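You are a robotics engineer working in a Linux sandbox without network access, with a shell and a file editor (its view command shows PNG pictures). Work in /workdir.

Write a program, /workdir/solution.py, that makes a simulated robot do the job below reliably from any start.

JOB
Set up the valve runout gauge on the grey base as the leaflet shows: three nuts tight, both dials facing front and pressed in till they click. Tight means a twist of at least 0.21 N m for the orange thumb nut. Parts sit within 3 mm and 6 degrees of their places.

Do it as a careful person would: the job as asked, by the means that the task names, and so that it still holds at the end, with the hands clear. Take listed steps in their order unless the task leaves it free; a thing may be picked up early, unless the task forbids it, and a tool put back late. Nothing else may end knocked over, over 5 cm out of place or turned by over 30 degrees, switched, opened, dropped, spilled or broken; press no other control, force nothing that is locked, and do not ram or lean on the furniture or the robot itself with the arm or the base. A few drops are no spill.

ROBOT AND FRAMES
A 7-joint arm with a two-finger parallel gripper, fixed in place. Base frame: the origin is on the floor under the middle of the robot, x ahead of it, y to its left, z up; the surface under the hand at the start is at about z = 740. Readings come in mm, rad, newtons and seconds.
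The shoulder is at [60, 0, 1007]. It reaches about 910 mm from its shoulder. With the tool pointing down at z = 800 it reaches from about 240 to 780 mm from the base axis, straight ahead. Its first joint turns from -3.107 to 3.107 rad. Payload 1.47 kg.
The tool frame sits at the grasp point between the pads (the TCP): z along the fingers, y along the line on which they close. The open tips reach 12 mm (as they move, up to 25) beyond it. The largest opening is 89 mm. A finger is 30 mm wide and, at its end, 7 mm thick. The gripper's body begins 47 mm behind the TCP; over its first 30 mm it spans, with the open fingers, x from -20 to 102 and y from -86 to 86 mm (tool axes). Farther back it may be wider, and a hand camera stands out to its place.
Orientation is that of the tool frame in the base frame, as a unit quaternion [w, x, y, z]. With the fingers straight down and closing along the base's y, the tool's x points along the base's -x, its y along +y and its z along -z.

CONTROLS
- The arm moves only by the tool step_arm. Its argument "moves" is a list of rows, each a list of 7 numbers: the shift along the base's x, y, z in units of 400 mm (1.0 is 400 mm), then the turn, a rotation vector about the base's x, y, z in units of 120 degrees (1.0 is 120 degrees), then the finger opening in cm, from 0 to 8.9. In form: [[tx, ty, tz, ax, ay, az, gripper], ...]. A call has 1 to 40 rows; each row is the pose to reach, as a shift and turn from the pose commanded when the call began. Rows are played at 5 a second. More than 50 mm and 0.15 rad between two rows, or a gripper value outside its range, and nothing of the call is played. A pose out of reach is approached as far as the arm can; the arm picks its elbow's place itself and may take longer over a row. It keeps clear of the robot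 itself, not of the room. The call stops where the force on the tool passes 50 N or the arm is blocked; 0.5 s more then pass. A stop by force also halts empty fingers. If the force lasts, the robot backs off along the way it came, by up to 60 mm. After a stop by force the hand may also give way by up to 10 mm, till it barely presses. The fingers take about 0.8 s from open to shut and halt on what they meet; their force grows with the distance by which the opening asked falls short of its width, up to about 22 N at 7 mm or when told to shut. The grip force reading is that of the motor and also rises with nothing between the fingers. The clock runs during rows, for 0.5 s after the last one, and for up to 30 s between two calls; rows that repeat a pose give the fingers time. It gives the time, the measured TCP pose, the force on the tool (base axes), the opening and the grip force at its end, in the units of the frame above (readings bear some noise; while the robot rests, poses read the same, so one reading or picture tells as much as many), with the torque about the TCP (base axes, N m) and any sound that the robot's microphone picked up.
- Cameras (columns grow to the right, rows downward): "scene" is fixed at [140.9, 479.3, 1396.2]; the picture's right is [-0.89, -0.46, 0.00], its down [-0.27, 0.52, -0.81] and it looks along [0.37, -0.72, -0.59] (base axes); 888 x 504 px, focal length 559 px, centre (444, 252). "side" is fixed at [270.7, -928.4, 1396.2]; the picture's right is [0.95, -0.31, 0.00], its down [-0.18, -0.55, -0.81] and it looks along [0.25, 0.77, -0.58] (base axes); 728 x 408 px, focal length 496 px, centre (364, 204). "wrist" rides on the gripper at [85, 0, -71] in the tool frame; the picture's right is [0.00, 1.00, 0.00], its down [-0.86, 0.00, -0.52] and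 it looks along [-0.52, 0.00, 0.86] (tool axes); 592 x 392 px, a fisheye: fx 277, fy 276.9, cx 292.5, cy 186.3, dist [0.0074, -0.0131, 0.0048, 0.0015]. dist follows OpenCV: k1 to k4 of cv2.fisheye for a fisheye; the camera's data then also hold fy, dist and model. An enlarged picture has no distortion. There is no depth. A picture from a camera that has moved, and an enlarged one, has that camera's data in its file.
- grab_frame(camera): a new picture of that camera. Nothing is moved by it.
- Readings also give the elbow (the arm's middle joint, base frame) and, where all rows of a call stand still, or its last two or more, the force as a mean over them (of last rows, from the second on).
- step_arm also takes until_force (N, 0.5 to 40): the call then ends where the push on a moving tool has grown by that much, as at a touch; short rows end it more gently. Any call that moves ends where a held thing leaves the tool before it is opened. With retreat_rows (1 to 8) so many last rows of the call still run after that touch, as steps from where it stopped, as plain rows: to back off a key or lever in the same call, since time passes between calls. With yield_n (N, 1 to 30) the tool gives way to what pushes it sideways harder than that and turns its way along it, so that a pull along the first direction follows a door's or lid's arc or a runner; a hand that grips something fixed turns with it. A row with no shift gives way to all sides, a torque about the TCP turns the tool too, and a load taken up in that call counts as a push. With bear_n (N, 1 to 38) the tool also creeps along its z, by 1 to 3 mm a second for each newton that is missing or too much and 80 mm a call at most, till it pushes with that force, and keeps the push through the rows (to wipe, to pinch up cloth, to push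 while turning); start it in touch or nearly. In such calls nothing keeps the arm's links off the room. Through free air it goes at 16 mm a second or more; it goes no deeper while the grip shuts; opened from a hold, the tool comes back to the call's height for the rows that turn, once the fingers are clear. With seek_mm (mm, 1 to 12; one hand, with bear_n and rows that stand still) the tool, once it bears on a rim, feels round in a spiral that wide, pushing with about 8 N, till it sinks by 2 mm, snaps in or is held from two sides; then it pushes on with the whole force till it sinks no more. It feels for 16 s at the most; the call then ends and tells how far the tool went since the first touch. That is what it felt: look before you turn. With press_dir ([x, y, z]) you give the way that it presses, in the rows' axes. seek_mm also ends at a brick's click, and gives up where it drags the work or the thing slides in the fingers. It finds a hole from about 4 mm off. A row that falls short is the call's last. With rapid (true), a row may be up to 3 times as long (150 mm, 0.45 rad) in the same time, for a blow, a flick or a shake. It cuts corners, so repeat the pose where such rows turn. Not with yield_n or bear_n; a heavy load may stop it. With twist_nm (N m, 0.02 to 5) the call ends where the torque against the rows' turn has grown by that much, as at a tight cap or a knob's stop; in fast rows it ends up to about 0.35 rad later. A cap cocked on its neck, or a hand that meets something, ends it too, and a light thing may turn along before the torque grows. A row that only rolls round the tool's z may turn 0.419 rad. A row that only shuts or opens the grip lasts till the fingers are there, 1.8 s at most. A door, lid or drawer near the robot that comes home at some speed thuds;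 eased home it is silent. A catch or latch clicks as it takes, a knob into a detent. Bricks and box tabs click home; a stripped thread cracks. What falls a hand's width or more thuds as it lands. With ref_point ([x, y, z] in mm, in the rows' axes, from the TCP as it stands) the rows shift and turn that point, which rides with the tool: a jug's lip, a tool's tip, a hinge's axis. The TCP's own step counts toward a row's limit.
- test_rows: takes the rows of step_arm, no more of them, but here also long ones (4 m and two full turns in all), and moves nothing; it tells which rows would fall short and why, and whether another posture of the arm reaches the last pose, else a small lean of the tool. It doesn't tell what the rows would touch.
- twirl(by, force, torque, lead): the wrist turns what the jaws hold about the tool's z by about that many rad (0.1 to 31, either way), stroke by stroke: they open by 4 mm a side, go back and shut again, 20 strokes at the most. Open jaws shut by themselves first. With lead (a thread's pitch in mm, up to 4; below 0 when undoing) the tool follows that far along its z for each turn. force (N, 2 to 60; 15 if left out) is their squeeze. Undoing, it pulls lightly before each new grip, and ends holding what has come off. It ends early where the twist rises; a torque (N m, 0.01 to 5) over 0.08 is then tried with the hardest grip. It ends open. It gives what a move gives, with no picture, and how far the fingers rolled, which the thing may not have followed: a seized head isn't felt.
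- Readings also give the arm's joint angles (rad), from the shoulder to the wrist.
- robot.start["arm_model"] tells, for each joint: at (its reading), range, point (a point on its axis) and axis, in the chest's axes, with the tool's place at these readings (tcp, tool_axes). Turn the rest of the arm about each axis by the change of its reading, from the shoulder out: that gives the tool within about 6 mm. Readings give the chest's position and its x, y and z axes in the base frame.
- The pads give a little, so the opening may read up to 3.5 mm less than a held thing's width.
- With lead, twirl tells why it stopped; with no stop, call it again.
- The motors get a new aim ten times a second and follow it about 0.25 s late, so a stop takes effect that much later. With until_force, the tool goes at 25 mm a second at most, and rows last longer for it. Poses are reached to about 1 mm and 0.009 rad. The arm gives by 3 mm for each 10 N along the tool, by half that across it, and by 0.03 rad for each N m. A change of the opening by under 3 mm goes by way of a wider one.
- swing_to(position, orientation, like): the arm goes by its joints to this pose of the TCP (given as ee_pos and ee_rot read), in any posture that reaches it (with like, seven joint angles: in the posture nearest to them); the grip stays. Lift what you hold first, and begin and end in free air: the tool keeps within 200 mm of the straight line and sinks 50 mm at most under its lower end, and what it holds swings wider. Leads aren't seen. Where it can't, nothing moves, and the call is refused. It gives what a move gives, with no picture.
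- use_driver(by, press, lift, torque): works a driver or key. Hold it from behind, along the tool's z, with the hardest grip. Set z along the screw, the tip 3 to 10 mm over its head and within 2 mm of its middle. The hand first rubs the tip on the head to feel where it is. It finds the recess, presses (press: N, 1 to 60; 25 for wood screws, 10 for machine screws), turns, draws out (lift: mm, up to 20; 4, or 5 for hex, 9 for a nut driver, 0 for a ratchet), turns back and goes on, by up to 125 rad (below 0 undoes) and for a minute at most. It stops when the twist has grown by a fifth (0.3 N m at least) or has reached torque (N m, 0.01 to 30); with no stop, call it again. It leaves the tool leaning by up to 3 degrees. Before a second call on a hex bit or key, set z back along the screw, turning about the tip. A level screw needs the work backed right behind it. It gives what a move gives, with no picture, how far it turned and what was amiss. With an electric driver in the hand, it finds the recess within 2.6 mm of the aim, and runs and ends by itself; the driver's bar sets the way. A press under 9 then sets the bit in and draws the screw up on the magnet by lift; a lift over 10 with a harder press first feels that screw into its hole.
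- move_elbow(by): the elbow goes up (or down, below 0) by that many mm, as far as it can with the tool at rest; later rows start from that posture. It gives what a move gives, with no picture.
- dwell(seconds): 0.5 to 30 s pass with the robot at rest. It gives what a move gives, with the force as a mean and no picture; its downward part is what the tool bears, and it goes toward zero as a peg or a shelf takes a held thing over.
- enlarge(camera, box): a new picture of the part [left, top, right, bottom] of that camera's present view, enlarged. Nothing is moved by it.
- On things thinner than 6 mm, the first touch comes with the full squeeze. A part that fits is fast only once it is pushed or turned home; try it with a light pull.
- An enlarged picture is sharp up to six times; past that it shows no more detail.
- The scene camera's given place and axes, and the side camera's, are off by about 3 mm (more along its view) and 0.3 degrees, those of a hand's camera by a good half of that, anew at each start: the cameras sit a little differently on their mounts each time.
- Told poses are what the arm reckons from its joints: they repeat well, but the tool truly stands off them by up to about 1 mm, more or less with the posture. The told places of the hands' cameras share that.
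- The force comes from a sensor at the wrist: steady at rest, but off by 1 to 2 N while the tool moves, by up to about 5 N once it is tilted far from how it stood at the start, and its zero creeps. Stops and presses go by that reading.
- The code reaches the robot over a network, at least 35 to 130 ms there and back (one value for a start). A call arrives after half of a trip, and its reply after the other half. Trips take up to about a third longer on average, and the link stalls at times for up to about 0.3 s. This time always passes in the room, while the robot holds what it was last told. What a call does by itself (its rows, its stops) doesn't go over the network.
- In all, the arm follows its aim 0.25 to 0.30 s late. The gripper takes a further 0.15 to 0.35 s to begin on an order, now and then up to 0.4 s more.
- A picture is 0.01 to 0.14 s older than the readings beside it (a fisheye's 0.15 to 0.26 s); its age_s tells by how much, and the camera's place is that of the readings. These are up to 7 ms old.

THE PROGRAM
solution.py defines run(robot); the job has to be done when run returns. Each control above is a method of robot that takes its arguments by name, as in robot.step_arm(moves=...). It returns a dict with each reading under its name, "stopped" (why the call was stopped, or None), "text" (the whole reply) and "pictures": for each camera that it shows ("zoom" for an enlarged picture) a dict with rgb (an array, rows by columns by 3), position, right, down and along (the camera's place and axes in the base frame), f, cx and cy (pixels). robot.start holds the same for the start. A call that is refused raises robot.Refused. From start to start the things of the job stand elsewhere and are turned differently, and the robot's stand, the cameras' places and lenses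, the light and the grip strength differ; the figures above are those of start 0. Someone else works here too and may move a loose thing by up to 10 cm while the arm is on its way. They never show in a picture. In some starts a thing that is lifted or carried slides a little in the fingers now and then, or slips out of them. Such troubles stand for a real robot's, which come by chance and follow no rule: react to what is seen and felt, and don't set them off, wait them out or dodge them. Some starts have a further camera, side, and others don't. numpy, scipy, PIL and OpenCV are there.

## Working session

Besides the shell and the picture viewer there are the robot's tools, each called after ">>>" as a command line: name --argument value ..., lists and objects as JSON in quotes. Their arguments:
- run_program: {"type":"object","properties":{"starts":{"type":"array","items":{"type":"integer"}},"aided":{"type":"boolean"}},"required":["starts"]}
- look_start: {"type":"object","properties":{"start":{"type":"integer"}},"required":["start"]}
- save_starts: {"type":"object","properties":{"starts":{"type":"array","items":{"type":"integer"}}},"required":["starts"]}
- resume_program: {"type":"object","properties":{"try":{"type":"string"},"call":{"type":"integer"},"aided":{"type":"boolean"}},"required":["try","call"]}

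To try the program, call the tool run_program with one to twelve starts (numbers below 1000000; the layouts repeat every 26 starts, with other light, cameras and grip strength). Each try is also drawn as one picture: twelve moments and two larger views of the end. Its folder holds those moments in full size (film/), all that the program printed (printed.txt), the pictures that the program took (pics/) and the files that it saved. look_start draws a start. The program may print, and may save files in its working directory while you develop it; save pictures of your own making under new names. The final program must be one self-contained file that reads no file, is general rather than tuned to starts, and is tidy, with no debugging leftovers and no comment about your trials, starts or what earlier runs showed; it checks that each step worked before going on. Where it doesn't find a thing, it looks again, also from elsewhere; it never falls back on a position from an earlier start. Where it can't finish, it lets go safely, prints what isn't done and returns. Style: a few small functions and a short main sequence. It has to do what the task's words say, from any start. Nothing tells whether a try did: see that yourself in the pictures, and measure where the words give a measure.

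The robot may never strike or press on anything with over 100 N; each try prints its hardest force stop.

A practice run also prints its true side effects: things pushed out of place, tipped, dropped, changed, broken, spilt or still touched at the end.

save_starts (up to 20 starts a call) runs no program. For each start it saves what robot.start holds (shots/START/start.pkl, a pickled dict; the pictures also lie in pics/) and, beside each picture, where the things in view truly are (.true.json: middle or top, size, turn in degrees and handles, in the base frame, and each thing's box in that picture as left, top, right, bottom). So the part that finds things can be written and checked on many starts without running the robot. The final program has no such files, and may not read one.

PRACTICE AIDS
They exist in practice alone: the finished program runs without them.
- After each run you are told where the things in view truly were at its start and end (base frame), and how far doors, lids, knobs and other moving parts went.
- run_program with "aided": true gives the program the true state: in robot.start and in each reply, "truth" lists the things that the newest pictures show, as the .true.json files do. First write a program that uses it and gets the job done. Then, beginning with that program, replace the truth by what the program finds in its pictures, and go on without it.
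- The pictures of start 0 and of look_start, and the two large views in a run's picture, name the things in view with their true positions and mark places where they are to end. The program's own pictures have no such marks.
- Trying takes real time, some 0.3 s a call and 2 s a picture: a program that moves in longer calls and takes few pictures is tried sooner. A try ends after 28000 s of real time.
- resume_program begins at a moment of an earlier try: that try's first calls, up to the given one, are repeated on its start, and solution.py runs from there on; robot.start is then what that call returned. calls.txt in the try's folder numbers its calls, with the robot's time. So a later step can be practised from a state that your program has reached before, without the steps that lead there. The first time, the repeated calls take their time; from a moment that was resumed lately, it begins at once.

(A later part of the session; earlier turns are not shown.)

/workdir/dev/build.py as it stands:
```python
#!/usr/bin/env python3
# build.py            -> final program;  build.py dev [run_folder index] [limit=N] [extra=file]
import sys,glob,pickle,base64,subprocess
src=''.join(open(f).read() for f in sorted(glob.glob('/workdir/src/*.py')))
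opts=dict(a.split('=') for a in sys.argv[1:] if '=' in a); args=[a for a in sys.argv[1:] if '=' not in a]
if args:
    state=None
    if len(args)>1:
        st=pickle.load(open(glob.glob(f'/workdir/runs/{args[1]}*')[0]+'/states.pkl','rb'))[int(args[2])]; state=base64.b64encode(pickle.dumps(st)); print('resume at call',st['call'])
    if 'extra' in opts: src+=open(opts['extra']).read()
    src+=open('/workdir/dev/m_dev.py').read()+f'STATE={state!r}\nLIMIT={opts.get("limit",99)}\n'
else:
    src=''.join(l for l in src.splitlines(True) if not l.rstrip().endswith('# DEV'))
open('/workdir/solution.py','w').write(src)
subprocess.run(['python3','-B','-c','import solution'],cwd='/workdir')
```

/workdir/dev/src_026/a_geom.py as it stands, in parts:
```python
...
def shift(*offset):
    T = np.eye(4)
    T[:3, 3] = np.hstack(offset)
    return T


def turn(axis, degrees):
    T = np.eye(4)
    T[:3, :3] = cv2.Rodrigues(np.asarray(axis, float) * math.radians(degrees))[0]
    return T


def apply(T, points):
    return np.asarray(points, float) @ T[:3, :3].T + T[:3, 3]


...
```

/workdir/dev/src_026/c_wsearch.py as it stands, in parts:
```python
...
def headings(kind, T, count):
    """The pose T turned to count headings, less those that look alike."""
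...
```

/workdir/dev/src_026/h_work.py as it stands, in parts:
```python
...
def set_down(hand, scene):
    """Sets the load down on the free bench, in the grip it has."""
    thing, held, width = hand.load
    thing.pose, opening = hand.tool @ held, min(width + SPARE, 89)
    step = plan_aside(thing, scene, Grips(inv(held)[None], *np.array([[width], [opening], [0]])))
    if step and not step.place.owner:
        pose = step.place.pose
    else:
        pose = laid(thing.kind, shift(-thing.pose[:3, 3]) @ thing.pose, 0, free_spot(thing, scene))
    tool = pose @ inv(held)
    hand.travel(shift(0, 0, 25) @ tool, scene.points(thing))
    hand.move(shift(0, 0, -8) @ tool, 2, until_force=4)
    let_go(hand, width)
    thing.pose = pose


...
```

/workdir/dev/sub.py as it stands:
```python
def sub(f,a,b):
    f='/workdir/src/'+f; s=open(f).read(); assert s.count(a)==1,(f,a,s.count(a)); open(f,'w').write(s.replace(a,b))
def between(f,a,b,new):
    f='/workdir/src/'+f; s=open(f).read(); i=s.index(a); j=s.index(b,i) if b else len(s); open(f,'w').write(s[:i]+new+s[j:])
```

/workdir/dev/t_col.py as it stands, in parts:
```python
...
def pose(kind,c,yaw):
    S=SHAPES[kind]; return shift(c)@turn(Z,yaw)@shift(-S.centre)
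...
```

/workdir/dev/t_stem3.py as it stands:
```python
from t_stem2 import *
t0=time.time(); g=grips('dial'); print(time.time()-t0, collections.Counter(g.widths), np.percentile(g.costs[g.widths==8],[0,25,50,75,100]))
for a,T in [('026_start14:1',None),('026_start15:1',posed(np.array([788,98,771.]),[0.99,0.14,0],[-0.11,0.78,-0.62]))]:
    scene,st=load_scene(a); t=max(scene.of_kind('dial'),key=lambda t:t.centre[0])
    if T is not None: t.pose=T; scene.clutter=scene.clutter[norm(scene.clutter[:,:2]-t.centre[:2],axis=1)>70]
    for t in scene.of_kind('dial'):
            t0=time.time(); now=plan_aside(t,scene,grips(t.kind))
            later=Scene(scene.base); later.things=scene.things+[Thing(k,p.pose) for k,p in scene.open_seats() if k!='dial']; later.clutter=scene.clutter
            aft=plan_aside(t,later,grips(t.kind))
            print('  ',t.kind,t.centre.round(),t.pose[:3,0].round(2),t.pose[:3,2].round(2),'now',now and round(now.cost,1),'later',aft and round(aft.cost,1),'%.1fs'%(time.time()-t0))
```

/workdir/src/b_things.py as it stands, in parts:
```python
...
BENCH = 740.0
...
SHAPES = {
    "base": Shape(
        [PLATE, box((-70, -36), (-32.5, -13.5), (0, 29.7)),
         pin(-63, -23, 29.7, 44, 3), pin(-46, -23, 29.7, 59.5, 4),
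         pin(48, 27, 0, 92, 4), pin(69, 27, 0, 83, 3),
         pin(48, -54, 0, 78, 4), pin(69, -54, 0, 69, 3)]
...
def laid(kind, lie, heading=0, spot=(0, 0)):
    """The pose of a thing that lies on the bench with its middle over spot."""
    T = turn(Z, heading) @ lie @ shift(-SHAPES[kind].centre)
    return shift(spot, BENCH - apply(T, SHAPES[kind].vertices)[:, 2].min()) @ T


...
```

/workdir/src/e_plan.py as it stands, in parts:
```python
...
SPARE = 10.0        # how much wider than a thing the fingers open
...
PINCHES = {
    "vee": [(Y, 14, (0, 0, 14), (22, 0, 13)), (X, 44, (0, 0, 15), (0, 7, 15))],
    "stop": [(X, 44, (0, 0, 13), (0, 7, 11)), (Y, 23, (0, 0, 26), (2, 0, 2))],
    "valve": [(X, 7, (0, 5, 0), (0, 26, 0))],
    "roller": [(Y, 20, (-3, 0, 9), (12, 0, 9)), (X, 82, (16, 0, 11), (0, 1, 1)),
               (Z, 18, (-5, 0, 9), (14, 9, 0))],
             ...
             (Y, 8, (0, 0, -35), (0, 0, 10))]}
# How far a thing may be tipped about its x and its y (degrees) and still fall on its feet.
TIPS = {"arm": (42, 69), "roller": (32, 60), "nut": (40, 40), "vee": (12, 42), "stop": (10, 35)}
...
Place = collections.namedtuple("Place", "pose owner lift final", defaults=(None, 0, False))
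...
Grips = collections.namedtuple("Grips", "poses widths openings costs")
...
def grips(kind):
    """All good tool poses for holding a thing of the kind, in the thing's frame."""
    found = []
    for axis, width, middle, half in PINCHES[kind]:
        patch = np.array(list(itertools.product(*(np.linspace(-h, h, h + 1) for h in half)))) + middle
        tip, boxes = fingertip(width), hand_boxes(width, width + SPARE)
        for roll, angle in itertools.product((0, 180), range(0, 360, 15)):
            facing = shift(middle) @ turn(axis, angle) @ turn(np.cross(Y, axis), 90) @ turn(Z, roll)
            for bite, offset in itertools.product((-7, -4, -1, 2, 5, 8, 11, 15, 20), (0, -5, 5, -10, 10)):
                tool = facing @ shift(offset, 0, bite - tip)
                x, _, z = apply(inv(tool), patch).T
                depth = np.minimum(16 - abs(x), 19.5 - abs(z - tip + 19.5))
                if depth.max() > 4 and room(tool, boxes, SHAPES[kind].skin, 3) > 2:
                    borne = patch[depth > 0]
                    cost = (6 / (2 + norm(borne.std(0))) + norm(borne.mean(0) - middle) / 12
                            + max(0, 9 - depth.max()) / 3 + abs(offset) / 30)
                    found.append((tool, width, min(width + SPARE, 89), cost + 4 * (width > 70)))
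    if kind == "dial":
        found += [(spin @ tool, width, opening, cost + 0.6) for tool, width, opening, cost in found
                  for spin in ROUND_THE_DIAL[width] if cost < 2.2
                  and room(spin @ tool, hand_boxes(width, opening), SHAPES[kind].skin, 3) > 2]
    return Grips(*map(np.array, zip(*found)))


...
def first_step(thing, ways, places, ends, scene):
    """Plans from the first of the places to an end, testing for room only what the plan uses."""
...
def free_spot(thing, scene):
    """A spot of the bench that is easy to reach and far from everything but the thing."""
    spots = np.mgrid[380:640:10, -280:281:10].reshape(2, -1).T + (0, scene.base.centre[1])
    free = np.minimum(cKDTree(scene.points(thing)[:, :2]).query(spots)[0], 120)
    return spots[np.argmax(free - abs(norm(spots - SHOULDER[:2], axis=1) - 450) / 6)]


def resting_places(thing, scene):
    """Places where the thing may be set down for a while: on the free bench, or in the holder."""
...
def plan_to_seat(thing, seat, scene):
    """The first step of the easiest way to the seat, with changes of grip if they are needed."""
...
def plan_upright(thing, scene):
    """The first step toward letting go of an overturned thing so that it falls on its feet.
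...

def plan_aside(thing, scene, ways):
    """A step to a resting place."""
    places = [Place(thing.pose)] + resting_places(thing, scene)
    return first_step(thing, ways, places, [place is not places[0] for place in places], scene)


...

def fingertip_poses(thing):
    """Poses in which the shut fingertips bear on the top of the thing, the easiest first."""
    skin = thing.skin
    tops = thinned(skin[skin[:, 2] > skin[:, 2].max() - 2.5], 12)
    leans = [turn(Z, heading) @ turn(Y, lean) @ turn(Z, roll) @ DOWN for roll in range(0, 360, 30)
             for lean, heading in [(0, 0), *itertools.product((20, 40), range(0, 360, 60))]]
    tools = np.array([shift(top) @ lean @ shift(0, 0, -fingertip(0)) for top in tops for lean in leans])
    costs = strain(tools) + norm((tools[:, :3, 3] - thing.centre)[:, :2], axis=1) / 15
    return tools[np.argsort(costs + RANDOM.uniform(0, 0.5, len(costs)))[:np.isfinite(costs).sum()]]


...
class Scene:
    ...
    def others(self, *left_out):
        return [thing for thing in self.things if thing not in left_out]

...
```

```bash
cd /workdir/dev && python3 - <<'EOF'
from sub import *
between('e_plan.py','def plan_aside(','def fingertip_poses','''def as_it_lies(thing):
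    """The pose in which the thing, tipped as it is, would touch the bench at the origin."""
    return laid(thing.kind, shift(-thing.pose[:3, 3]) @ thing.pose)


def plan_aside(thing, scene, ways):
    """A step to a resting place, else to the free bench with the thing tipped as it is."""
    spot = free_spot(thing, scene)
    tipped = [Place(shift(spot, 1) @ T) for T in headings(thing.kind, as_it_lies(thing), 12)]
    steps = (first_step(thing, ways, [Place(thing.pose)] + ends, [False] + [True] * len(ends), scene)
             for ends in (resting_places(thing, scene), tipped))
    return next(filter(None, steps), None)


def next_step(parts, seat, scene):
    """Brings one of the parts nearer to the seat or out of its corner, or takes away what is in its way."""
    steps = ([step for thing in parts if (step := plan_to_seat(thing, seat, scene))]
             or [step for thing in parts if (step := plan_upright(thing, scene))])
    if steps:
        return min(steps, key=lambda step: step.cost)
    close = lambda thing, others: any(
        cKDTree(other.skin).query(thing.skin)[0].min() < 25 for other in others if other is not thing)
    crowd = [thing for thing in parts if close(thing, scene.things)]
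    crowd += [thing for thing in scene.others(*parts)
              if thing.kind in PINCHES and not thing.seated and close(thing, parts)]
    return next(filter(None, (plan_aside(thing, scene, grips(thing.kind)) for thing in crowd)), None)


''')
sub('h_work.py','''pose = laid(thing.kind, shift(-thing.pose[:3, 3]) @ thing.pose, 0, free_spot(thing, scene))''','''pose = shift(free_spot(thing, scene), 0) @ as_it_lies(thing)''')
EOF
python3 t_stem3.py | cut -c1-220; grep -n "def headings" -A10 ../src/c_wsearch.py; grep -n "laid(" ../src/*.py
```

```text
4.116914987564087 Counter({np.int64(42): 6304, np.int64(8): 3830, np.int64(17): 1802}) [0.72075922 1.7614973  1.93752353 2.26666667 4.09811276]
plan dial 7.0803716704667625 steps 1 tested 8 w 8 18.0 polar [ -7.  -5. 120.] [  9.  -0. -25.] grip [-11.  11. -44.]
plan dial 7.351322232022454 steps 1 tested 20 w 8 18.0 polar [  6. -12. -62.] [  14.   -1. -121.] grip [-10.  10. -49.]
   dial [766. 139. 766.] [-0.65 -0.01 -0.76] [ 0.36  0.88 -0.32] now 7.1 later 7.4 1.1s
plan dial 6.709460692445653 steps 1 tested 2 w 42 52.0 polar [  0.  -0. -72.] [-0. -0. 14.] grip [-21.   0.  -0.]
plan dial 6.709460692445653 steps 1 tested 2 w 42 52.0 polar [  0.  -0. -72.] [-0. -0. 14.] grip [-21.   0.  -0.]
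   dial [ 687. -164.  749.] [ 0.  0. -1.] [0.52 0.85 0.  ] now 6.7 later 6.7 0.7s
plan dial 8.342049936602912 steps 1 tested 26 w 42 52.0 polar [-22.   2.  96.] [  0.  -0. 141.] grip [-24.   0.  -0.]
plan dial 8.342049936602912 steps 1 tested 26 w 42 52.0 polar [-22.   2.  96.] [  0.  -0. 141.] grip [-24.   0.  -0.]
   dial [637. 198. 761.] [ 0.1  -0.37 -0.93] [-0.24  0.89 -0.38] now 8.3 later 8.3 1.0s
plan dial 8.33567307216849 steps 1 tested 56 w 8 18.0 polar [ 11. -20.  67.] [23. -5. 19.] grip [ -2.  -4. -54.]
plan dial 9.589392231964835 steps 1 tested 220 w 8 18.0 polar [  29.  -20. -128.] [  25.  -25. -118.] grip [  0.   0. -55.]
   dial [788.  98. 771.] [0.99 0.14 0.  ] [-0.11  0.78 -0.62] now 8.3 later 9.6 1.2s
16:def headings(kind, T, count):
17-    """The pose T turned to count headings, less those that look alike."""
18-    angles = np.arange(count) * 360 / count
19-    for twin in TWINS[kind][1:]:
20-        spin = T @ twin @ inv(T)
21-        if spin[2, 2] > 0.999:
22-            angles = angles[angles < (179.9 if spin[0, 0] < -0.999 else 1)]
23-    return [turn(Z, angle) @ T for angle in angles]
24-
25-
26-def any_lies(kind):
../src/b_things.py:91:def laid(kind, lie, heading=0, spot=(0, 0)):
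../src/c_wsearch.py:45:        lies = [laid(kind, lie) for lie in LYING[kind][:1 if manner == USUAL and kind != "dial" else None]]
../src/e_plan.py:155:    poses = [shift(spot, 0) @ T for lie in lies for T in headings(thing.kind, laid(thing.kind, lie), 12)]
../src/e_plan.py:186:              for tip in tips for T in headings(thing.kind, laid(thing.kind, tip), 12)]
../src/e_plan.py:193:    return laid(thing.kind, shift(-thing.pose[:3, 3]) @ thing.pose)
```

```bash
cd /workdir/dev && python3 - <<'EOF'
from sub import *
sub('e_plan.py','''min(width + SPARE, 89), cost + 4 * (width > 70)))''','''min(width + SPARE, 89), cost))''')
sub('e_plan.py','''    return Grips(*map(np.array, zip(*found)))
''','''    poses, widths, openings, costs = map(np.array, zip(*found))
    return Grips(poses, widths, openings, costs + 4 * np.isin(widths, LAST_RESORTS))
''')
sub('e_plan.py','''# How far a thing may be tipped about its x''','''LAST_RESORTS = (82, 8)      # the widths of the weak grips: along the roller arm, and on a dial's stem
# How far a thing may be tipped about its x''')
sub('b_things.py','''def laid(kind, lie, heading=0, spot=(0, 0)):
    """The pose of a thing that lies on the bench with its middle over spot."""
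    T = turn(Z, heading) @ lie @ shift(-SHAPES[kind].centre)
    return shift(spot, BENCH - apply(T, SHAPES[kind].vertices)[:, 2].min()) @ T
''','''def laid(kind, lie):
    """The pose of a thing that is turned by lie and touches the bench, with its middle over the origin."""
    T = lie @ shift(-SHAPES[kind].centre)
    return shift(0, 0, BENCH - apply(T, SHAPES[kind].vertices)[:, 2].min()) @ T
''')
between('e_plan.py','def as_it_lies','def next_step','''def plan_aside(thing, scene, ways):
    """A step to a resting place, else to the free bench with the thing tipped as it is."""
    spot, lie = free_spot(thing, scene), laid(thing.kind, shift(-thing.pose[:3, 3]) @ thing.pose)
    tipped = [Place(shift(spot, 1) @ T) for T in headings(thing.kind, lie, 12)]
    steps = (first_step(thing, ways, [Place(thing.pose)] + ends, [False] + [True] * len(ends), scene)
             for ends in (resting_places(thing, scene), tipped))
    return next(filter(None, steps), None)


''')
sub('h_work.py','''pose = shift(free_spot(thing, scene), 0) @ as_it_lies(thing)''','''pose = shift(free_spot(thing, scene), 0) @ laid(thing.kind, shift(-thing.pose[:3, 3]) @ thing.pose)''')
EOF
python3 t_stem3.py | cut -c1-220; cat t_plan.py; (time python3 t_stuck.py 026_start14:12 026_start14:14 026_start14:21 026_start14:23 026_start15:17 026_start15:23 026_start13:12 026_start22:12) 2>&1 | cut -c1-250
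```

```text
4.21494460105896 Counter({np.int64(42): 6304, np.int64(8): 3830, np.int64(17): 1802}) [4.72075922 5.7614973  5.93752353 6.26666667 8.09811276]
plan dial 15.080371670466763 steps 1 tested 252 w 8 18.0 polar [ -7.  -5. 120.] [  9.  -0. -25.] grip [-11.  11. -44.]
plan dial 15.351322232022454 steps 1 tested 272 w 8 18.0 polar [  6. -12. -62.] [  14.   -1. -121.] grip [-10.  10. -49.]
   dial [766. 139. 766.] [-0.65 -0.01 -0.76] [ 0.36  0.88 -0.32] now 15.1 later 15.4 1.7s
plan dial 6.709460692445653 steps 1 tested 2 w 42 52.0 polar [  0.  -0. -72.] [-0. -0. 14.] grip [-21.   0.  -0.]
plan dial 6.709460692445653 steps 1 tested 2 w 42 52.0 polar [  0.  -0. -72.] [-0. -0. 14.] grip [-21.   0.  -0.]
   dial [ 687. -164.  749.] [ 0.  0. -1.] [0.52 0.85 0.  ] now 6.7 later 6.7 0.8s
plan dial 8.342049936602912 steps 1 tested 26 w 42 52.0 polar [-22.   2.  96.] [  0.  -0. 141.] grip [-24.   0.  -0.]
plan dial 8.342049936602912 steps 1 tested 26 w 42 52.0 polar [-22.   2.  96.] [  0.  -0. 141.] grip [-24.   0.  -0.]
   dial [637. 198. 761.] [ 0.1  -0.37 -0.93] [-0.24  0.89 -0.38] now 8.3 later 8.3 1.1s
plan dial 16.33567307216849 steps 1 tested 56 w 8 18.0 polar [ 11. -20.  67.] [23. -5. 19.] grip [ -2.  -4. -54.]
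plan dial 17.589392231964837 steps 1 tested 222 w 8 18.0 polar [  29.  -20. -128.] [  25.  -25. -118.] grip [  0.   0. -55.]
   dial [788.  98. 771.] [0.99 0.14 0.  ] [-0.11  0.78 -0.62] now 16.3 later 17.6 1.4s
# plans every seat of the first scene of some runs (nothing is moved)
from shown import *
LIB['log']=lambda *a: None
for name in sys.argv[1:]:
    S=pickle.load(open(glob.glob(f'/workdir/runs/{name}*')[0]+'/states.pkl','rb'))[1]
    things=[Thing(k,T) for k,T,_ in S['things']]
    for t,s in zip(things,S['things']): t.seated=s[2]
    scene=Scene(things[0]); scene.things,scene.clutter=things,S['clutter']; out=[]; t0=time.time()
    while seats:=scene.open_seats():
        kind,seat=seats[0]; parts=[t for t in scene.of_kind(kind) if not t.seated]
        step=next_step(parts,seat,scene); out.append('%s %s'%(kind,'%.0f'%step.cost if step else 'NONE'))
        t=step.thing if step and step.thing.kind==kind else parts[0]; t.pose,t.seated=seat.pose,True
    print(name,', '.join(out),round(time.time()-t0),flush=True)
026_start14:12 call 284 dial [(array([ 87., -85.,  10.]), array([-0.8,  0.6, -0.3]), array([0.4, 0.9])), (array([   9., -388.,   -7.]), array([-1., -0.,  0.]), array([0.5, 0.9]))]
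plan dial 12.226543191990139 steps 1 tested 2 w 42 52.0 polar [-28.   9. -72.] [-16. -58.  16.] grip [-23.  -0.   1.]
plan dial 12.226543191990139 steps 1 tested 2 w 42 52.0 polar [-28.   9. -72.] [-16. -58.  16.] grip [-23.  -0.   1.]
026_start14:14 call 321 dial [(array([   9., -388.,   -7.]), array([-1.,  0., -0.]), array([0.5, 0.9])), (array([ 92., -84.,  10.]), array([-0.8,  0.5, -0.3]), array([0.4, 0.9]))]
plan dial 11.957627672150318 steps 1 tested 2 w 42 52.0 polar [-29.   9. -73.] [-16. -58.  16.] grip [-23.  -0.   1.]
026_start14:21 call 524 dial [(array([ 93., -85.,  10.]), array([-0.8,  0.5, -0.3]), array([0.4, 0.9]))]
plan dial 16.410653313604264 steps 1 tested 252 w 8 18.0 polar [ 24. -13. -59.] [ 25. -11. -64.] grip [-12.   7. -49.]
026_start14:23 call 588 dial [(array([ 96., -81.,   0.]), array([-1. ,  0. , -0.2]), array([0.4, 0.9]))]
   drag [ 97. -85.  32.] [ -4. -20.  71.] [ -80. -120.    0.] 32 4s
026_start14:23 call 588 dial [(array([  16., -201.,    0.]), array([-1. ,  0. , -0.2]), array([0.4, 0.9]))]
plan dial 17.92192016544069 steps 2 tested 14 w 42 52.0 polar [-12.   6. 116.] [  -0.   -0. -144.] grip [-21.   0.  -0.]
026_start15:17 call 396 dial [(array([113., -52.,   0.]), array([-0. , -1. ,  0.3]), array([-0.1,  0.9]))]
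   drag [103. -41.  47.] [ -2. -20.   7.] [-100. -145.    0.] 38 4s
026_start15:17 call 396 dial [(array([  13., -197.,    0.]), array([-0. , -1. ,  0.3]), array([-0.1,  0.9]))]
plan dial 8.556751218096187 steps 1 tested 172 w 17 27.0 polar [-27.  -5.  80.] [ 44.  -9. 102.] grip [  0. -21.   7.]
026_start15:23 call 578 dial [(array([116., -76.,  -0.]), array([-0.1, -1. ,  0.2]), array([-0.1,  1. ]))]
   drag [104. -76.  46.] [ 17. -11. 154.] [-105. -125.    0.] 35 4s
026_start15:23 call 578 dial [(array([  11., -201.,   -0.]), array([-0.1, -1. ,  0.2]), array([-0.1,  1. ]))]
plan dial 10.082910074453897 steps 1 tested 222 w 17 27.0 polar [-18.   2.  77.] [ 59. -12. 102.] grip [ -0. -18.  22.]
026_start13:12 call 274 nut [(array([  51., -200.,   -8.]), array([ 0., -0.,  1.]), array([-0.,  0.])), (array([-248.,  186.,  -10.]), array([ 0., -0.,  1.]), array([ 0., -0.]))]
plan nut 17.02768575917644 steps 2 tested 4 w 28 38.0 polar [ -3. -15.  12.] [ 14.  -4. -75.] grip [ 4.  0. 33.]
plan nut 8.361139328001254 steps 1 tested 2 w 28 38.0 polar [  1.   0. -99.] [  0.  -3. 144.] grip [-0.  0. 31.]
026_start22:12 call 293 nut [(array([   6., -327.,   -8.]), array([0., 0., 1.]), array([-0., -0.]))]
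plan nut 7.442141766140621 steps 1 tested 6 w 28 38.0 polar [  0.  -0. 124.] [ 0. -0.  4.] grip [-0.  0. 31.]

real	0m21.430s
user	0m28.313s
sys	0m0.715s
```

```bash
cd /workdir && python3 dev/build.py && cp solution.py dev/solution_027_final.py && python3 -m pyflakes solution.py; awk 'length>110' solution.py | wc -l; python3 dev/build.py dev && python3 -c "import solution"
```

```text
0
python3.13: No module named pyflakes
```

>>> run_program --starts '[39,40,41,42,43,44,45,46,47,48,49,50]'

```text
start 39: the program ran to its end; ended at 1294 s after 392 calls; force stops 0; side effects: none; picture: runs/027_start39/film.png
truly, at the start (base frame, mm): blue vee block middle [571.0, 17.0, 755.0], turned -126.0 degrees; blue vee block middle [620.0, -199.0, 755.0], turned 136.0 degrees; red end stop middle [539.0, 277.0, 759.0], turned -167.0 degrees; master valve middle [644.0, 191.0, 751.0], turned 110.0 degrees; yellow roller arm middle [558.0, 177.0, 751.0], turned -178.0 degrees; tall black spacer middle [636.0, -257.0, 773.0], turned 41.0 degrees; green dial arm middle [420.0, -28.0, 747.0], turned 67.0 degrees; short brass spacer middle [381.0, -159.0, 766.0], turned 155.0 degrees; green dial arm middle [489.0, -159.0, 747.0], turned 130.0 degrees; dial indicator middle [618.0, -352.0, 749.0], turned -29.0 degrees; dial indicator middle [559.0, -67.0, 749.0], turned -82.0 degrees; orange thumb nut middle [780.0, -225.0, 748.0], turned 57.0 degrees; orange thumb nut middle [688.0, -202.0, 748.0], turned 112.0 degrees; orange thumb nut middle [728.0, -301.0, 748.0], turned 179.0 degrees; green stem seal middle [523.0, 335.0, 746.0], turned 90.0 degrees; spring retainer middle [578.0, 332.0, 745.0], turned 90.0 degrees
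truly, at the end (base frame, mm): blue vee block middle [728.0, -26.0, 771.0], turned -89.0 degrees; blue vee block middle [728.0, -106.0, 771.0], turned 90.0 degrees; red end stop middle [728.0, -140.0, 775.0], turned -90.0 degrees; master valve middle [728.0, -63.0, 782.0], turned -89.0 degrees; yellow roller arm middle [698.0, -49.0, 797.0], turned -90.0 degrees; tall black spacer middle [776.0, 1.0, 789.0], turned -18.0 degrees; green dial arm middle [761.0, 1.0, 829.0], turned -90.0 degrees; short brass spacer middle [776.0, -80.0, 782.0], turned -85.0 degrees; green dial arm middle [762.0, -79.0, 815.0], turned -91.0 degrees; dial indicator middle [729.0, -79.0, 831.0], turned -90.0 degrees; dial indicator middle [728.0, 1.0, 845.0], turned -90.0 degrees; orange thumb nut middle [776.0, 1.0, 844.0], turned 84.0 degrees; orange thumb nut middle [682.0, -49.0, 812.0], turned 98.0 degrees; orange thumb nut middle [776.0, -80.0, 830.0], turned -169.0 degrees; valve rest middle [753.0, 140.0, 753.0], turned -90.0 degrees; leaflet middle [929.0, -42.0, 873.0], turned -91.0 degrees

start 40: the program ran to its end; ended at 4287 s after 1267 calls; force stops 0; side effects: none; picture: runs/027_start40/film.png
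truly, at the start (base frame, mm): blue vee block middle [386.0, 125.0, 755.0], turned 22.0 degrees; blue vee block middle [438.0, 233.0, 755.0], turned 135.0 degrees; red end stop middle [577.0, 265.0, 759.0], turned 70.0 degrees; master valve middle [662.0, 381.0, 765.0], turned -104.0 degrees; yellow roller arm middle [563.0, 499.0, 751.0], turned -69.0 degrees; tall black spacer middle [516.0, 329.0, 773.0], turned 20.0 degrees; green dial arm middle [516.0, 130.0, 747.0], turned 147.0 degrees; short brass spacer middle [533.0, -118.0, 766.0], turned 25.0 degrees; green dial arm middle [337.0, 404.0, 747.0], turned -136.0 degrees; dial indicator middle [766.0, 139.0, 764.0], turned -34.0 degrees; dial indicator middle [686.0, -164.0, 749.0], turned -30.0 degrees; orange thumb nut middle [698.0, 54.0, 748.0], turned 118.0 degrees; orange thumb nut middle [604.0, -26.0, 748.0], turned 57.0 degrees; orange thumb nut middle [674.0, -69.0, 748.0], turned 93.0 degrees; dial holder middle [498.0, -25.0, 763.0], turned -90.0 degrees; small ring gauge middle [473.0, -165.0, 748.0], turned 90.0 degrees
truly, at the end (base frame, mm): blue vee block middle [678.0, 224.0, 771.0], turned 90.0 degrees; blue vee block middle [678.0, 144.0, 771.0], turned -90.0 degrees; red end stop middle [678.0, 110.0, 775.0], turned 90.0 degrees; master valve middle [678.0, 186.0, 782.0], turned -90.0 degrees; yellow roller arm middle [647.0, 201.0, 797.0], turned -90.0 degrees; tall black spacer middle [726.0, 252.0, 789.0], turned -100.0 degrees; green dial arm middle [711.0, 171.0, 815.0], turned -91.0 degrees; short brass spacer middle [726.0, 171.0, 782.0], turned -145.0 degrees; green dial arm middle [711.0, 252.0, 829.0], turned -93.0 degrees; dial indicator middle [678.0, 254.0, 845.0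], turned -90.0 degrees; dial indicator middle [678.0, 171.0, 831.0], turned -90.0 degrees; orange thumb nut middle [726.0, 170.0, 830.0], turned -172.0 degrees; orange thumb nut middle [726.0, 251.0, 844.0], turned 93.0 degrees; orange thumb nut middle [632.0, 201.0, 812.0], turned 109.0 degrees; valve rest middle [663.0, 384.0, 753.0], turned -104.0 degrees; leaflet middle [900.0, 193.0, 873.0], turned -89.0 degrees

start 41: the program ran to its end; ended at 1377 s after 398 calls; force stops 0; side effects: none; picture: runs/027_start41/film.png
truly, at the start (base frame, mm): blue vee block middle [395.0, 76.0, 755.0], turned -38.0 degrees; blue vee block middle [390.0, 436.0, 755.0], turned -162.0 degrees; red end stop middle [557.0, 393.0, 759.0], turned 124.0 degrees; master valve middle [691.0, 391.0, 751.0], turned 3.0 degrees; yellow roller arm middle [449.0, 261.0, 751.0], turned 132.0 degrees; tall black spacer middle [385.0, -81.0, 773.0], turned 55.0 degrees; green dial arm middle [571.0, 278.0, 747.0], turned -93.0 degrees; short brass spacer middle [732.0, -62.0, 766.0], turned -65.0 degrees; green dial arm middle [521.0, -8.0, 747.0], turned 96.0 degrees; dial indicator middle [639.0, 197.0, 761.0], turned 15.0 degrees; dial indicator middle [789.0, 97.0, 770.0], turned 89.0 degrees; orange thumb nut middle [625.0, -62.0, 748.0], turned 88.0 degrees; orange thumb nut middle [744.0, -152.0, 748.0], turned 61.0 degrees; orange thumb nut middle [619.0, -186.0, 748.0], turned 85.0 degrees; dial holder middle [498.0, -125.0, 763.0], turned -90.0 degrees; red plug gauge middle [548.0, -284.0, 784.0], turned 90.0 degrees
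truly, at the end (base frame, mm): blue vee block middle [678.0, 125.0, 771.0], turned -90.0 degrees; blue vee block middle [678.0, 44.0, 771.0], turned -90.0 degrees; red end stop middle [678.0, 10.0, 775.0], turned 90.0 degrees; master valve middle [678.0, 86.0, 782.0], turned -90.0 degrees; yellow roller arm middle [648.0, 101.0, 797.0], turned -90.0 degrees; tall black spacer middle [726.0, 151.0, 789.0], turned 174.0 degrees; green dial arm middle [711.0, 70.0, 815.0], turned -90.0 degrees; short brass spacer middle [727.0, 70.0, 782.0], turned 83.0 degrees; green dial arm middle [711.0, 151.0, 829.0], turned -91.0 degrees; dial indicator middle [678.0, 70.0, 831.0], turned -87.0 degrees; dial indicator middle [678.0, 152.0, 845.0], turned -90.0 degrees; orange thumb nut middle [726.0, 70.0, 830.0], turned -88.0 degrees; orange thumb nut middle [726.0, 151.0, 844.0], turned -17.0 degrees; orange thumb nut middle [632.0, 101.0, 812.0], turned 100.0 degrees; valve rest middle [703.0, 290.0, 753.0], turned -90.0 degrees; leaflet middle [893.0, 120.0, 873.0], turned -90.0 degrees

start 42: the program ran to its end; ended at 1193 s after 342 calls; force stops 0; side effects: none; picture: runs/027_start42/film.png
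truly, at the start (base frame, mm): blue vee block middle [540.0, -10.0, 755.0], turned 122.0 degrees; blue vee block middle [575.0, 334.0, 755.0], turned 70.0 degrees; red end stop middle [510.0, 225.0, 759.0], turned -40.0 degrees; master valve middle [650.0, 228.0, 765.0], turned -61.0 degrees; yellow roller arm middle [418.0, 197.0, 751.0], turned -89.0 degrees; tall black spacer middle [533.0, -81.0, 773.0], turned 16.0 degrees; green dial arm middle [454.0, -33.0, 747.0], turned 101.0 degrees; short brass spacer middle [716.0, -166.0, 766.0], turned -90.0 degrees; green dial arm middle [548.0, 133.0, 747.0], turned 92.0 degrees; dial indicator middle [612.0, -288.0, 749.0], turned 13.0 degrees; dial indicator middle [578.0, -159.0, 749.0], turned -129.0 degrees; orange thumb nut middle [674.0, -161.0, 748.0], turned 88.0 degrees; orange thumb nut middle [670.0, -224.0, 748.0], turned -154.0 degrees; orange thumb nut middle [734.0, -264.0, 748.0], turned 75.0 degrees; dial holder middle [498.0, -225.0, 763.0], turned -90.0 degrees; red plug gauge middle [548.0, -384.0, 784.0], turned 90.0 degrees
truly, at the end (base frame, mm): blue vee block middle [678.0, -56.0, 771.0], turned 90.0 degrees; blue vee block middle [678.0, 24.0, 771.0], turned -90.0 degrees; red end stop middle [678.0, -91.0, 775.0], turned -90.0 degrees; master valve middle [678.0, -14.0, 782.0], turned -90.0 degrees; yellow roller arm middle [648.0, 1.0, 797.0], turned -90.0 degrees; tall black spacer middle [726.0, 51.0, 789.0], turned -103.0 degrees; green dial arm middle [711.0, 51.0, 829.0], turned -91.0 degrees; short brass spacer middle [726.0, -30.0, 782.0], turned 59.0 degrees; green dial arm middle [712.0, -30.0, 815.0], turned -90.0 degrees; dial indicator middle [678.0, -30.0, 831.0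], turned -90.0 degrees; dial indicator middle [678.0, 51.0, 845.0], turned -90.0 degrees; orange thumb nut middle [726.0, -30.0, 830.0], turned 69.0 degrees; orange thumb nut middle [632.0, 1.0, 812.0], turned -139.0 degrees; orange thumb nut middle [726.0, 51.0, 844.0], turned -80.0 degrees; valve rest middle [648.0, 230.0, 753.0], turned -61.0 degrees; leaflet middle [890.0, -20.0, 873.0], turned -90.0 degrees

start 43: the program ran to its end; ended at 1150 s after 330 calls; force stops 0; side effects: none; picture: runs/027_start43/film.png
truly, at the start (base frame, mm): blue vee block middle [545.0, -156.0, 755.0], turned -86.0 degrees; blue vee block middle [640.0, 65.0, 755.0], turned 168.0 degrees; red end stop middle [795.0, 150.0, 759.0], turned -51.0 degrees; master valve middle [720.0, 78.0, 765.0], turned -93.0 degrees; yellow roller arm middle [735.0, 228.0, 751.0], turned 47.0 degrees; tall black spacer middle [686.0, -447.0, 773.0], turned -21.0 degrees; green dial arm middle [566.0, 122.0, 747.0], turned -123.0 degrees; short brass spacer middle [497.0, -216.0, 766.0], turned 30.0 degrees; green dial arm middle [425.0, -192.0, 747.0], turned 142.0 degrees; dial indicator middle [517.0, -111.0, 749.0], turned 154.0 degrees; dial indicator middle [454.0, -83.0, 749.0], turned 7.0 degrees; orange thumb nut middle [656.0, -245.0, 748.0], turned 13.0 degrees; orange thumb nut middle [625.0, -358.0, 748.0], turned 157.0 degrees; orange thumb nut middle [709.0, -340.0, 748.0], turned 86.0 degrees; dial holder middle [498.0, -325.0, 763.0], turned -90.0 degrees; small ring gauge middle [473.0, -465.0, 748.0], turned 90.0 degrees
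truly, at the end (base frame, mm): blue vee block middle [678.0, -75.0, 771.0], turned -90.0 degrees; blue vee block middle [678.0, -156.0, 771.0], turned 90.0 degrees; red end stop middle [678.0, -190.0, 775.0], turned -90.0 degrees; master valve middle [678.0, -114.0, 782.0], turned -90.0 degrees; yellow roller arm middle [648.0, -99.0, 797.0], turned -90.0 degrees; tall black spacer middle [726.0, -49.0, 789.0], turned -21.0 degrees; green dial arm middle [712.0, -130.0, 815.0], turned -91.0 degrees; short brass spacer middle [727.0, -130.0, 782.0], turned 180.0 degrees; green dial arm middle [712.0, -49.0, 829.0], turned -90.0 degrees; dial indicator middle [679.0, -129.0, 831.0], turned -90.0 degrees; dial indicator middle [679.0, -49.0, 845.0], turned -90.0 degrees; orange thumb nut middle [632.0, -99.0, 812.0], turned -29.0 degrees; orange thumb nut middle [726.0, -130.0, 830.0], turned 167.0 degrees; orange thumb nut middle [726.0, -49.0, 844.0], turned -117.0 degrees; valve rest middle [720.0, 81.0, 753.0], turned -93.0 degrees; leaflet middle [892.0, -110.0, 873.0], turned -90.0 degrees

start 44: the program ran to its end; ended at 476 s after 196 calls; force stops 0; side effects: none; picture: runs/027_start44/film.png
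truly, at the start (base frame, mm): blue vee block middle [759.0, 227.0, 755.0], turned 7.0 degrees; blue vee block middle [443.0, -160.0, 755.0], turned -178.0 degrees; red end stop middle [843.0, 226.0, 759.0], turned -164.0 degrees; master valve middle [699.0, 157.0, 765.0], turned -83.0 degrees; yellow roller arm middle [529.0, 275.0, 751.0], turned -119.0 degrees; tall black spacer middle [497.0, 113.0, 773.0], turned -43.0 degrees; green dial arm middle [576.0, 172.0, 747.0], turned -152.0 degrees; short brass spacer middle [408.0, -239.0, 766.0], turned -128.0 degrees; green dial arm middle [381.0, -14.0, 747.0], turned 63.0 degrees; dial indicator middle [487.0, -35.0, 749.0], turned -146.0 degrees; dial indicator middle [589.0, -66.0, 756.0], turned 42.0 degrees; orange thumb nut middle [662.0, -200.0, 748.0], turned -164.0 degrees; orange thumb nut middle [715.0, -273.0, 748.0], turned 113.0 degrees; orange thumb nut middle [737.0, -368.0, 748.0], turned 141.0 degrees; dial holder middle [498.0, -275.0, 763.0], turned -90.0 degrees
truly, at the end (base frame, mm): blue vee block middle [758.0, 228.0, 755.0], turned 10.0 degrees; blue vee block middle [443.0, -160.0, 755.0], turned -178.0 degrees; red end stop middle [910.0, 215.0, 759.0], turned -148.0 degrees; master valve middle [699.0, 157.0, 765.0], turned -83.0 degrees; yellow roller arm middle [529.0, 275.0, 751.0], turned -119.0 degrees; tall black spacer middle [497.0, 113.0, 773.0], turned -43.0 degrees; green dial arm middle [576.0, 172.0, 747.0], turned -152.0 degrees; short brass spacer middle [408.0, -239.0, 766.0], turned -128.0 degrees; green dial arm middle [381.0, -14.0, 747.0], turned 63.0 degrees; dial indicator middle [487.0, -35.0, 749.0], turned -146.0 degrees; dial indicator middle [589.0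, -66.0, 756.0], turned 42.0 degrees; orange thumb nut middle [662.0, -200.0, 748.0], turned -164.0 degrees; orange thumb nut middle [715.0, -273.0, 748.0], turned 113.0 degrees; orange thumb nut middle [737.0, -368.0, 748.0], turned 141.0 degrees; green stem seal middle [473.0, 335.0, 746.0], turned 90.0 degrees; spring retainer middle [528.0, 332.0, 745.0], turned 90.0 degrees
ution.py", line 1756, in advance
    if _S['lost'] > 1: log('MISHAP', m); raise RuntimeError('given up')
                                         ^^^^^^^^^^^^^^^^^^^^^^^^^^^^^^
RuntimeError: given up

start 45: the program ran to its end; ended at 1233 s after 357 calls; force stops 0; side effects: none; picture: runs/027_start45/film.png
truly, at the start (base frame, mm): blue vee block middle [535.0, 308.0, 755.0], turned -78.0 degrees; blue vee block middle [707.0, 440.0, 755.0], turned -23.0 degrees; red end stop middle [547.0, 197.0, 759.0], turned 105.0 degrees; master valve middle [623.0, 322.0, 765.0], turned -115.0 degrees; yellow roller arm middle [535.0, 64.0, 751.0], turned 91.0 degrees; tall black spacer middle [511.0, 123.0, 773.0], turned -165.0 degrees; green dial arm middle [355.0, 260.0, 747.0], turned 25.0 degrees; short brass spacer middle [456.0, 78.0, 766.0], turned -12.0 degrees; green dial arm middle [465.0, 403.0, 747.0], turned -88.0 degrees; dial indicator middle [498.0, 15.0, 749.0], turned 99.0 degrees; dial indicator middle [577.0, -139.0, 749.0], turned -2.0 degrees; orange thumb nut middle [649.0, -68.0, 748.0], turned 75.0 degrees; orange thumb nut middle [709.0, -85.0, 748.0], turned 95.0 degrees; orange thumb nut middle [614.0, -226.0, 748.0], turned 65.0 degrees
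truly, at the end (base frame, mm): blue vee block middle [678.0, 44.0, 771.0], turned 90.0 degrees; blue vee block middle [678.0, 124.0, 771.0], turned -90.0 degrees; red end stop middle [678.0, 10.0, 775.0], turned 90.0 degrees; master valve middle [678.0, 86.0, 782.0], turned -90.0 degrees; yellow roller arm middle [648.0, 101.0, 797.0], turned -90.0 degrees; tall black spacer middle [726.0, 151.0, 789.0], turned -45.0 degrees; green dial arm middle [711.0, 151.0, 829.0], turned -90.0 degrees; short brass spacer middle [727.0, 70.0, 782.0], turned 107.0 degrees; green dial arm middle [711.0, 70.0, 815.0], turned -90.0 degrees; dial indicator middle [678.0, 151.0, 845.0], turned -91.0 degrees; dial indicator middle [678.0, 70.0, 831.0], turned -90.0 degrees; orange thumb nut middle [726.0, 70.0, 830.0], turned -105.0 degrees; orange thumb nut middle [632.0, 101.0, 812.0], turned 109.0 degrees; orange thumb nut middle [726.0, 151.0, 844.0], turned -118.0 degrees; valve rest middle [625.0, 324.0, 753.0], turned -115.0 degrees; leaflet middle [877.0, 100.0, 873.0], turned -93.0 degrees

start 46: the program ran to its end; ended at 1190 s after 343 calls; force stops 0; side effects: none; picture: runs/027_start46/film.png
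truly, at the start (base frame, mm): blue vee block middle [755.0, 196.0, 755.0], turned -53.0 degrees; blue vee block middle [529.0, -140.0, 755.0], turned 117.0 degrees; red end stop middle [338.0, 11.0, 759.0], turned 148.0 degrees; master valve middle [624.0, 266.0, 751.0], turned 176.0 degrees; yellow roller arm middle [392.0, 94.0, 751.0], turned 145.0 degrees; tall black spacer middle [535.0, -64.0, 773.0], turned -148.0 degrees; green dial arm middle [577.0, 96.0, 747.0], turned 34.0 degrees; short brass spacer middle [419.0, -353.0, 766.0], turned -133.0 degrees; green dial arm middle [439.0, 204.0, 747.0], turned 18.0 degrees; dial indicator middle [415.0, -213.0, 749.0], turned 108.0 degrees; dial indicator middle [622.0, -343.0, 749.0], turned -135.0 degrees; orange thumb nut middle [670.0, -184.0, 748.0], turned 49.0 degrees; orange thumb nut middle [664.0, -264.0, 748.0], turned 83.0 degrees; orange thumb nut middle [602.0, -301.0, 748.0], turned 114.0 degrees; green stem seal middle [473.0, 335.0, 746.0], turned 90.0 degrees; valve rest middle [703.0, 140.0, 753.0], turned -90.0 degrees
truly, at the end (base frame, mm): blue vee block middle [678.0, -26.0, 771.0], turned -90.0 degrees; blue vee block middle [678.0, -106.0, 771.0], turned -90.0 degrees; red end stop middle [678.0, -140.0, 775.0], turned 90.0 degrees; master valve middle [678.0, -64.0, 782.0], turned -90.0 degrees; yellow roller arm middle [648.0, -49.0, 797.0], turned -90.0 degrees; tall black spacer middle [726.0, 1.0, 789.0], turned 1.0 degrees; green dial arm middle [711.0, 1.0, 829.0], turned -90.0 degrees; short brass spacer middle [727.0, -80.0, 782.0], turned 47.0 degrees; green dial arm middle [712.0, -80.0, 815.0], turned -91.0 degrees; dial indicator middle [679.0, -79.0, 831.0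], turned -89.0 degrees; dial indicator middle [678.0, 1.0, 845.0], turned -90.0 degrees; orange thumb nut middle [726.0, -80.0, 830.0], turned -29.0 degrees; orange thumb nut middle [632.0, -49.0, 812.0], turned 67.0 degrees; orange thumb nut middle [726.0, 1.0, 844.0], turned 79.0 degrees; valve rest middle [703.0, 140.0, 753.0], turned -90.0 degrees; leaflet middle [881.0, -94.0, 873.0], turned -88.0 degrees

start 47: the program ran to its end; ended at 1575 s after 497 calls; force stops 0; side effects: none; picture: runs/027_start47/film.png
truly, at the start (base frame, mm): blue vee block middle [476.0, 149.0, 755.0], turned -148.0 degrees; blue vee block middle [614.0, 64.0, 755.0], turned -105.0 degrees; red end stop middle [526.0, -7.0, 759.0], turned 97.0 degrees; master valve middle [703.0, 87.0, 765.0], turned -90.0 degrees; yellow roller arm middle [560.0, 160.0, 751.0], turned 32.0 degrees; tall black spacer middle [602.0, -255.0, 773.0], turned 40.0 degrees; green dial arm middle [809.0, 200.0, 747.0], turned 59.0 degrees; short brass spacer middle [547.0, -80.0, 766.0], turned 147.0 degrees; green dial arm middle [497.0, -144.0, 747.0], turned 11.0 degrees; dial indicator middle [596.0, -473.0, 749.0], turned -5.0 degrees; dial indicator middle [408.0, -257.0, 749.0], turned -124.0 degrees; orange thumb nut middle [737.0, -255.0, 748.0], turned 110.0 degrees; orange thumb nut middle [678.0, -290.0, 748.0], turned -158.0 degrees; orange thumb nut middle [573.0, -342.0, 748.0], turned 73.0 degrees; dial holder middle [498.0, -325.0, 763.0], turned -90.0 degrees; valve rest middle [703.0, 90.0, 753.0], turned -90.0 degrees
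truly, at the end (base frame, mm): blue vee block middle [678.0, -75.0, 771.0], turned 90.0 degrees; blue vee block middle [678.0, -156.0, 771.0], turned 90.0 degrees; red end stop middle [678.0, -191.0, 775.0], turned 90.0 degrees; master valve middle [678.0, -114.0, 782.0], turned -90.0 degrees; yellow roller arm middle [648.0, -99.0, 797.0], turned -90.0 degrees; tall black spacer middle [726.0, -49.0, 789.0], turned -170.0 degrees; green dial arm middle [712.0, -49.0, 829.0], turned -91.0 degrees; short brass spacer middle [727.0, -130.0, 782.0], turned -63.0 degrees; green dial arm middle [712.0, -130.0, 815.0], turned -90.0 degrees; dial indicator middle [679.0, -48.0, 845.0], turned -89.0 degrees; dial indicator middle [679.0, -129.0, 831.0], turned -90.0 degrees; orange thumb nut middle [726.0, -49.0, 844.0], turned -90.0 degrees; orange thumb nut middle [726.0, -130.0, 830.0], turned -179.0 degrees; orange thumb nut middle [632.0, -99.0, 812.0], turned 90.0 degrees; valve rest middle [702.0, 90.0, 753.0], turned -91.0 degrees; leaflet middle [874.0, -100.0, 873.0], turned -91.0 degrees

start 48: the program ran to its end; ended at 1190 s after 337 calls; force stops 0; side effects: none; picture: runs/027_start48/film.png
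truly, at the start (base frame, mm): blue vee block middle [427.0, -76.0, 755.0], turned 130.0 degrees; blue vee block middle [515.0, 130.0, 755.0], turned -180.0 degrees; red end stop middle [558.0, 325.0, 759.0], turned -43.0 degrees; master valve middle [675.0, 223.0, 765.0], turned -96.0 degrees; yellow roller arm middle [432.0, 29.0, 751.0], turned -113.0 degrees; tall black spacer middle [590.0, -63.0, 773.0], turned -73.0 degrees; green dial arm middle [401.0, 233.0, 747.0], turned 166.0 degrees; short brass spacer middle [773.0, -282.0, 766.0], turned -162.0 degrees; green dial arm middle [523.0, 9.0, 747.0], turned -13.0 degrees; dial indicator middle [607.0, -258.0, 749.0], turned -146.0 degrees; dial indicator middle [413.0, -247.0, 749.0], turned 140.0 degrees; orange thumb nut middle [590.0, -157.0, 748.0], turned 103.0 degrees; orange thumb nut middle [726.0, -148.0, 748.0], turned 101.0 degrees; orange thumb nut middle [684.0, -303.0, 748.0], turned 106.0 degrees; dial holder middle [498.0, -225.0, 763.0], turned -90.0 degrees; small ring gauge middle [473.0, -365.0, 748.0], turned 90.0 degrees
truly, at the end (base frame, mm): blue vee block middle [678.0, 24.0, 771.0], turned -90.0 degrees; blue vee block middle [678.0, -56.0, 771.0], turned 90.0 degrees; red end stop middle [678.0, -90.0, 775.0], turned -90.0 degrees; master valve middle [679.0, -14.0, 782.0], turned -90.0 degrees; yellow roller arm middle [648.0, 2.0, 797.0], turned -90.0 degrees; tall black spacer middle [726.0, 51.0, 789.0], turned 78.0 degrees; green dial arm middle [711.0, 52.0, 829.0], turned -91.0 degrees; short brass spacer middle [727.0, -30.0, 782.0], turned -131.0 degrees; green dial arm middle [712.0, -30.0, 815.0], turned -90.0 degrees; dial indicator middle [678.0, 52.0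, 845.0], turned -90.0 degrees; dial indicator middle [679.0, -29.0, 831.0], turned -90.0 degrees; orange thumb nut middle [632.0, 1.0, 812.0], turned 118.0 degrees; orange thumb nut middle [726.0, -30.0, 830.0], turned 83.0 degrees; orange thumb nut middle [726.0, 51.0, 844.0], turned -74.0 degrees; valve rest middle [675.0, 226.0, 753.0], turned -95.0 degrees; leaflet middle [883.0, -11.0, 873.0], turned -92.0 degrees

start 49: the program ran to its end; ended at 1441 s after 413 calls; force stops 0; side effects: none; picture: runs/027_start49/film.png
truly, at the start (base frame, mm): blue vee block middle [536.0, 216.0, 755.0], turned -45.0 degrees; blue vee block middle [604.0, 133.0, 755.0], turned 149.0 degrees; red end stop middle [653.0, 192.0, 759.0], turned -168.0 degrees; master valve middle [717.0, 81.0, 765.0], turned -104.0 degrees; yellow roller arm middle [356.0, 179.0, 751.0], turned -124.0 degrees; tall black spacer middle [419.0, 2.0, 773.0], turned -60.0 degrees; green dial arm middle [513.0, 38.0, 747.0], turned 91.0 degrees; short brass spacer middle [548.0, -67.0, 766.0], turned -119.0 degrees; green dial arm middle [450.0, -61.0, 747.0], turned 103.0 degrees; dial indicator middle [585.0, -148.0, 755.0], turned 147.0 degrees; dial indicator middle [577.0, -96.0, 749.0], turned 166.0 degrees; orange thumb nut middle [741.0, -243.0, 748.0], turned 103.0 degrees; orange thumb nut middle [611.0, -348.0, 748.0], turned 99.0 degrees; orange thumb nut middle [709.0, -349.0, 748.0], turned -21.0 degrees; green stem seal middle [473.0, 340.0, 746.0], turned 90.0 degrees; green stem seal middle [473.0, 285.0, 746.0], turned 90.0 degrees
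truly, at the end (base frame, mm): blue vee block middle [678.0, -76.0, 771.0], turned -90.0 degrees; blue vee block middle [678.0, -156.0, 771.0], turned 90.0 degrees; red end stop middle [678.0, -190.0, 775.0], turned -90.0 degrees; master valve middle [678.0, -114.0, 782.0], turned -90.0 degrees; yellow roller arm middle [648.0, -99.0, 797.0], turned -90.0 degrees; tall black spacer middle [726.0, -49.0, 789.0], turned 58.0 degrees; green dial arm middle [711.0, -48.0, 829.0], turned -91.0 degrees; short brass spacer middle [727.0, -129.0, 782.0], turned 32.0 degrees; green dial arm middle [712.0, -129.0, 815.0], turned -90.0 degrees; dial indicator middle [678.0, -48.0, 845.0], turned -87.0 degrees; dial indicator middle [679.0, -129.0, 831.0], turned -90.0 degrees; orange thumb nut middle [726.0, -130.0, 830.0], turned 118.0 degrees; orange thumb nut middle [632.0, -99.0, 812.0], turned 115.0 degrees; orange thumb nut middle [726.0, -49.0, 844.0], turned 160.0 degrees; valve rest middle [718.0, 83.0, 753.0], turned -104.0 degrees; leaflet middle [878.0, -102.0, 873.0], turned -91.0 degrees

start 50: the program ran to its end; ended at 1210 s after 341 calls; force stops 0; side effects: none; picture: runs/027_start50/film.png
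truly, at the start (base frame, mm): blue vee block middle [483.0, 82.0, 755.0], turned -84.0 degrees; blue vee block middle [403.0, 162.0, 755.0], turned 48.0 degrees; red end stop middle [520.0, 35.0, 759.0], turned -96.0 degrees; master valve middle [715.0, 220.0, 765.0], turned -84.0 degrees; yellow roller arm middle [281.0, 169.0, 751.0], turned 33.0 degrees; tall black spacer middle [468.0, -317.0, 773.0], turned 166.0 degrees; green dial arm middle [501.0, -50.0, 747.0], turned -118.0 degrees; short brass spacer middle [589.0, 99.0, 766.0], turned 108.0 degrees; green dial arm middle [536.0, 153.0, 747.0], turned -110.0 degrees; dial indicator middle [579.0, -185.0, 749.0], turned 125.0 degrees; dial indicator middle [598.0, -337.0, 749.0], turned 163.0 degrees; orange thumb nut middle [702.0, -159.0, 748.0], turned 42.0 degrees; orange thumb nut middle [707.0, -221.0, 748.0], turned 60.0 degrees; orange thumb nut middle [690.0, -286.0, 748.0], turned 120.0 degrees; dial holder middle [498.0, -225.0, 763.0], turned -90.0 degrees; valve rest middle [715.0, 223.0, 753.0], turned -84.0 degrees
truly, at the end (base frame, mm): blue vee block middle [678.0, -56.0, 771.0], turned 90.0 degrees; blue vee block middle [678.0, 24.0, 771.0], turned 90.0 degrees; red end stop middle [678.0, -91.0, 775.0], turned -90.0 degrees; master valve middle [678.0, -14.0, 782.0], turned -90.0 degrees; yellow roller arm middle [648.0, 1.0, 797.0], turned -90.0 degrees; tall black spacer middle [726.0, 52.0, 789.0], turned 77.0 degrees; green dial arm middle [712.0, -29.0, 815.0], turned -90.0 degrees; short brass spacer middle [727.0, -30.0, 782.0], turned -130.0 degrees; green dial arm middle [711.0, 51.0, 829.0], turned -91.0 degrees; dial indicator middle [679.0, -29.0, 831.0], turned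 -88.0 degrees; dial indicator middle [678.0, 52.0, 845.0], turned -90.0 degrees; orange thumb nut middle [726.0, -30.0, 830.0], turned 27.0 degrees; orange thumb nut middle [632.0, 1.0, 812.0], turned 76.0 degrees; orange thumb nut middle [726.0, 51.0, 844.0], turned -135.0 degrees; valve rest middle [716.0, 223.0, 753.0], turned -84.0 degrees; leaflet middle [881.0, 23.0, 873.0], turned -90.0 degrees
```

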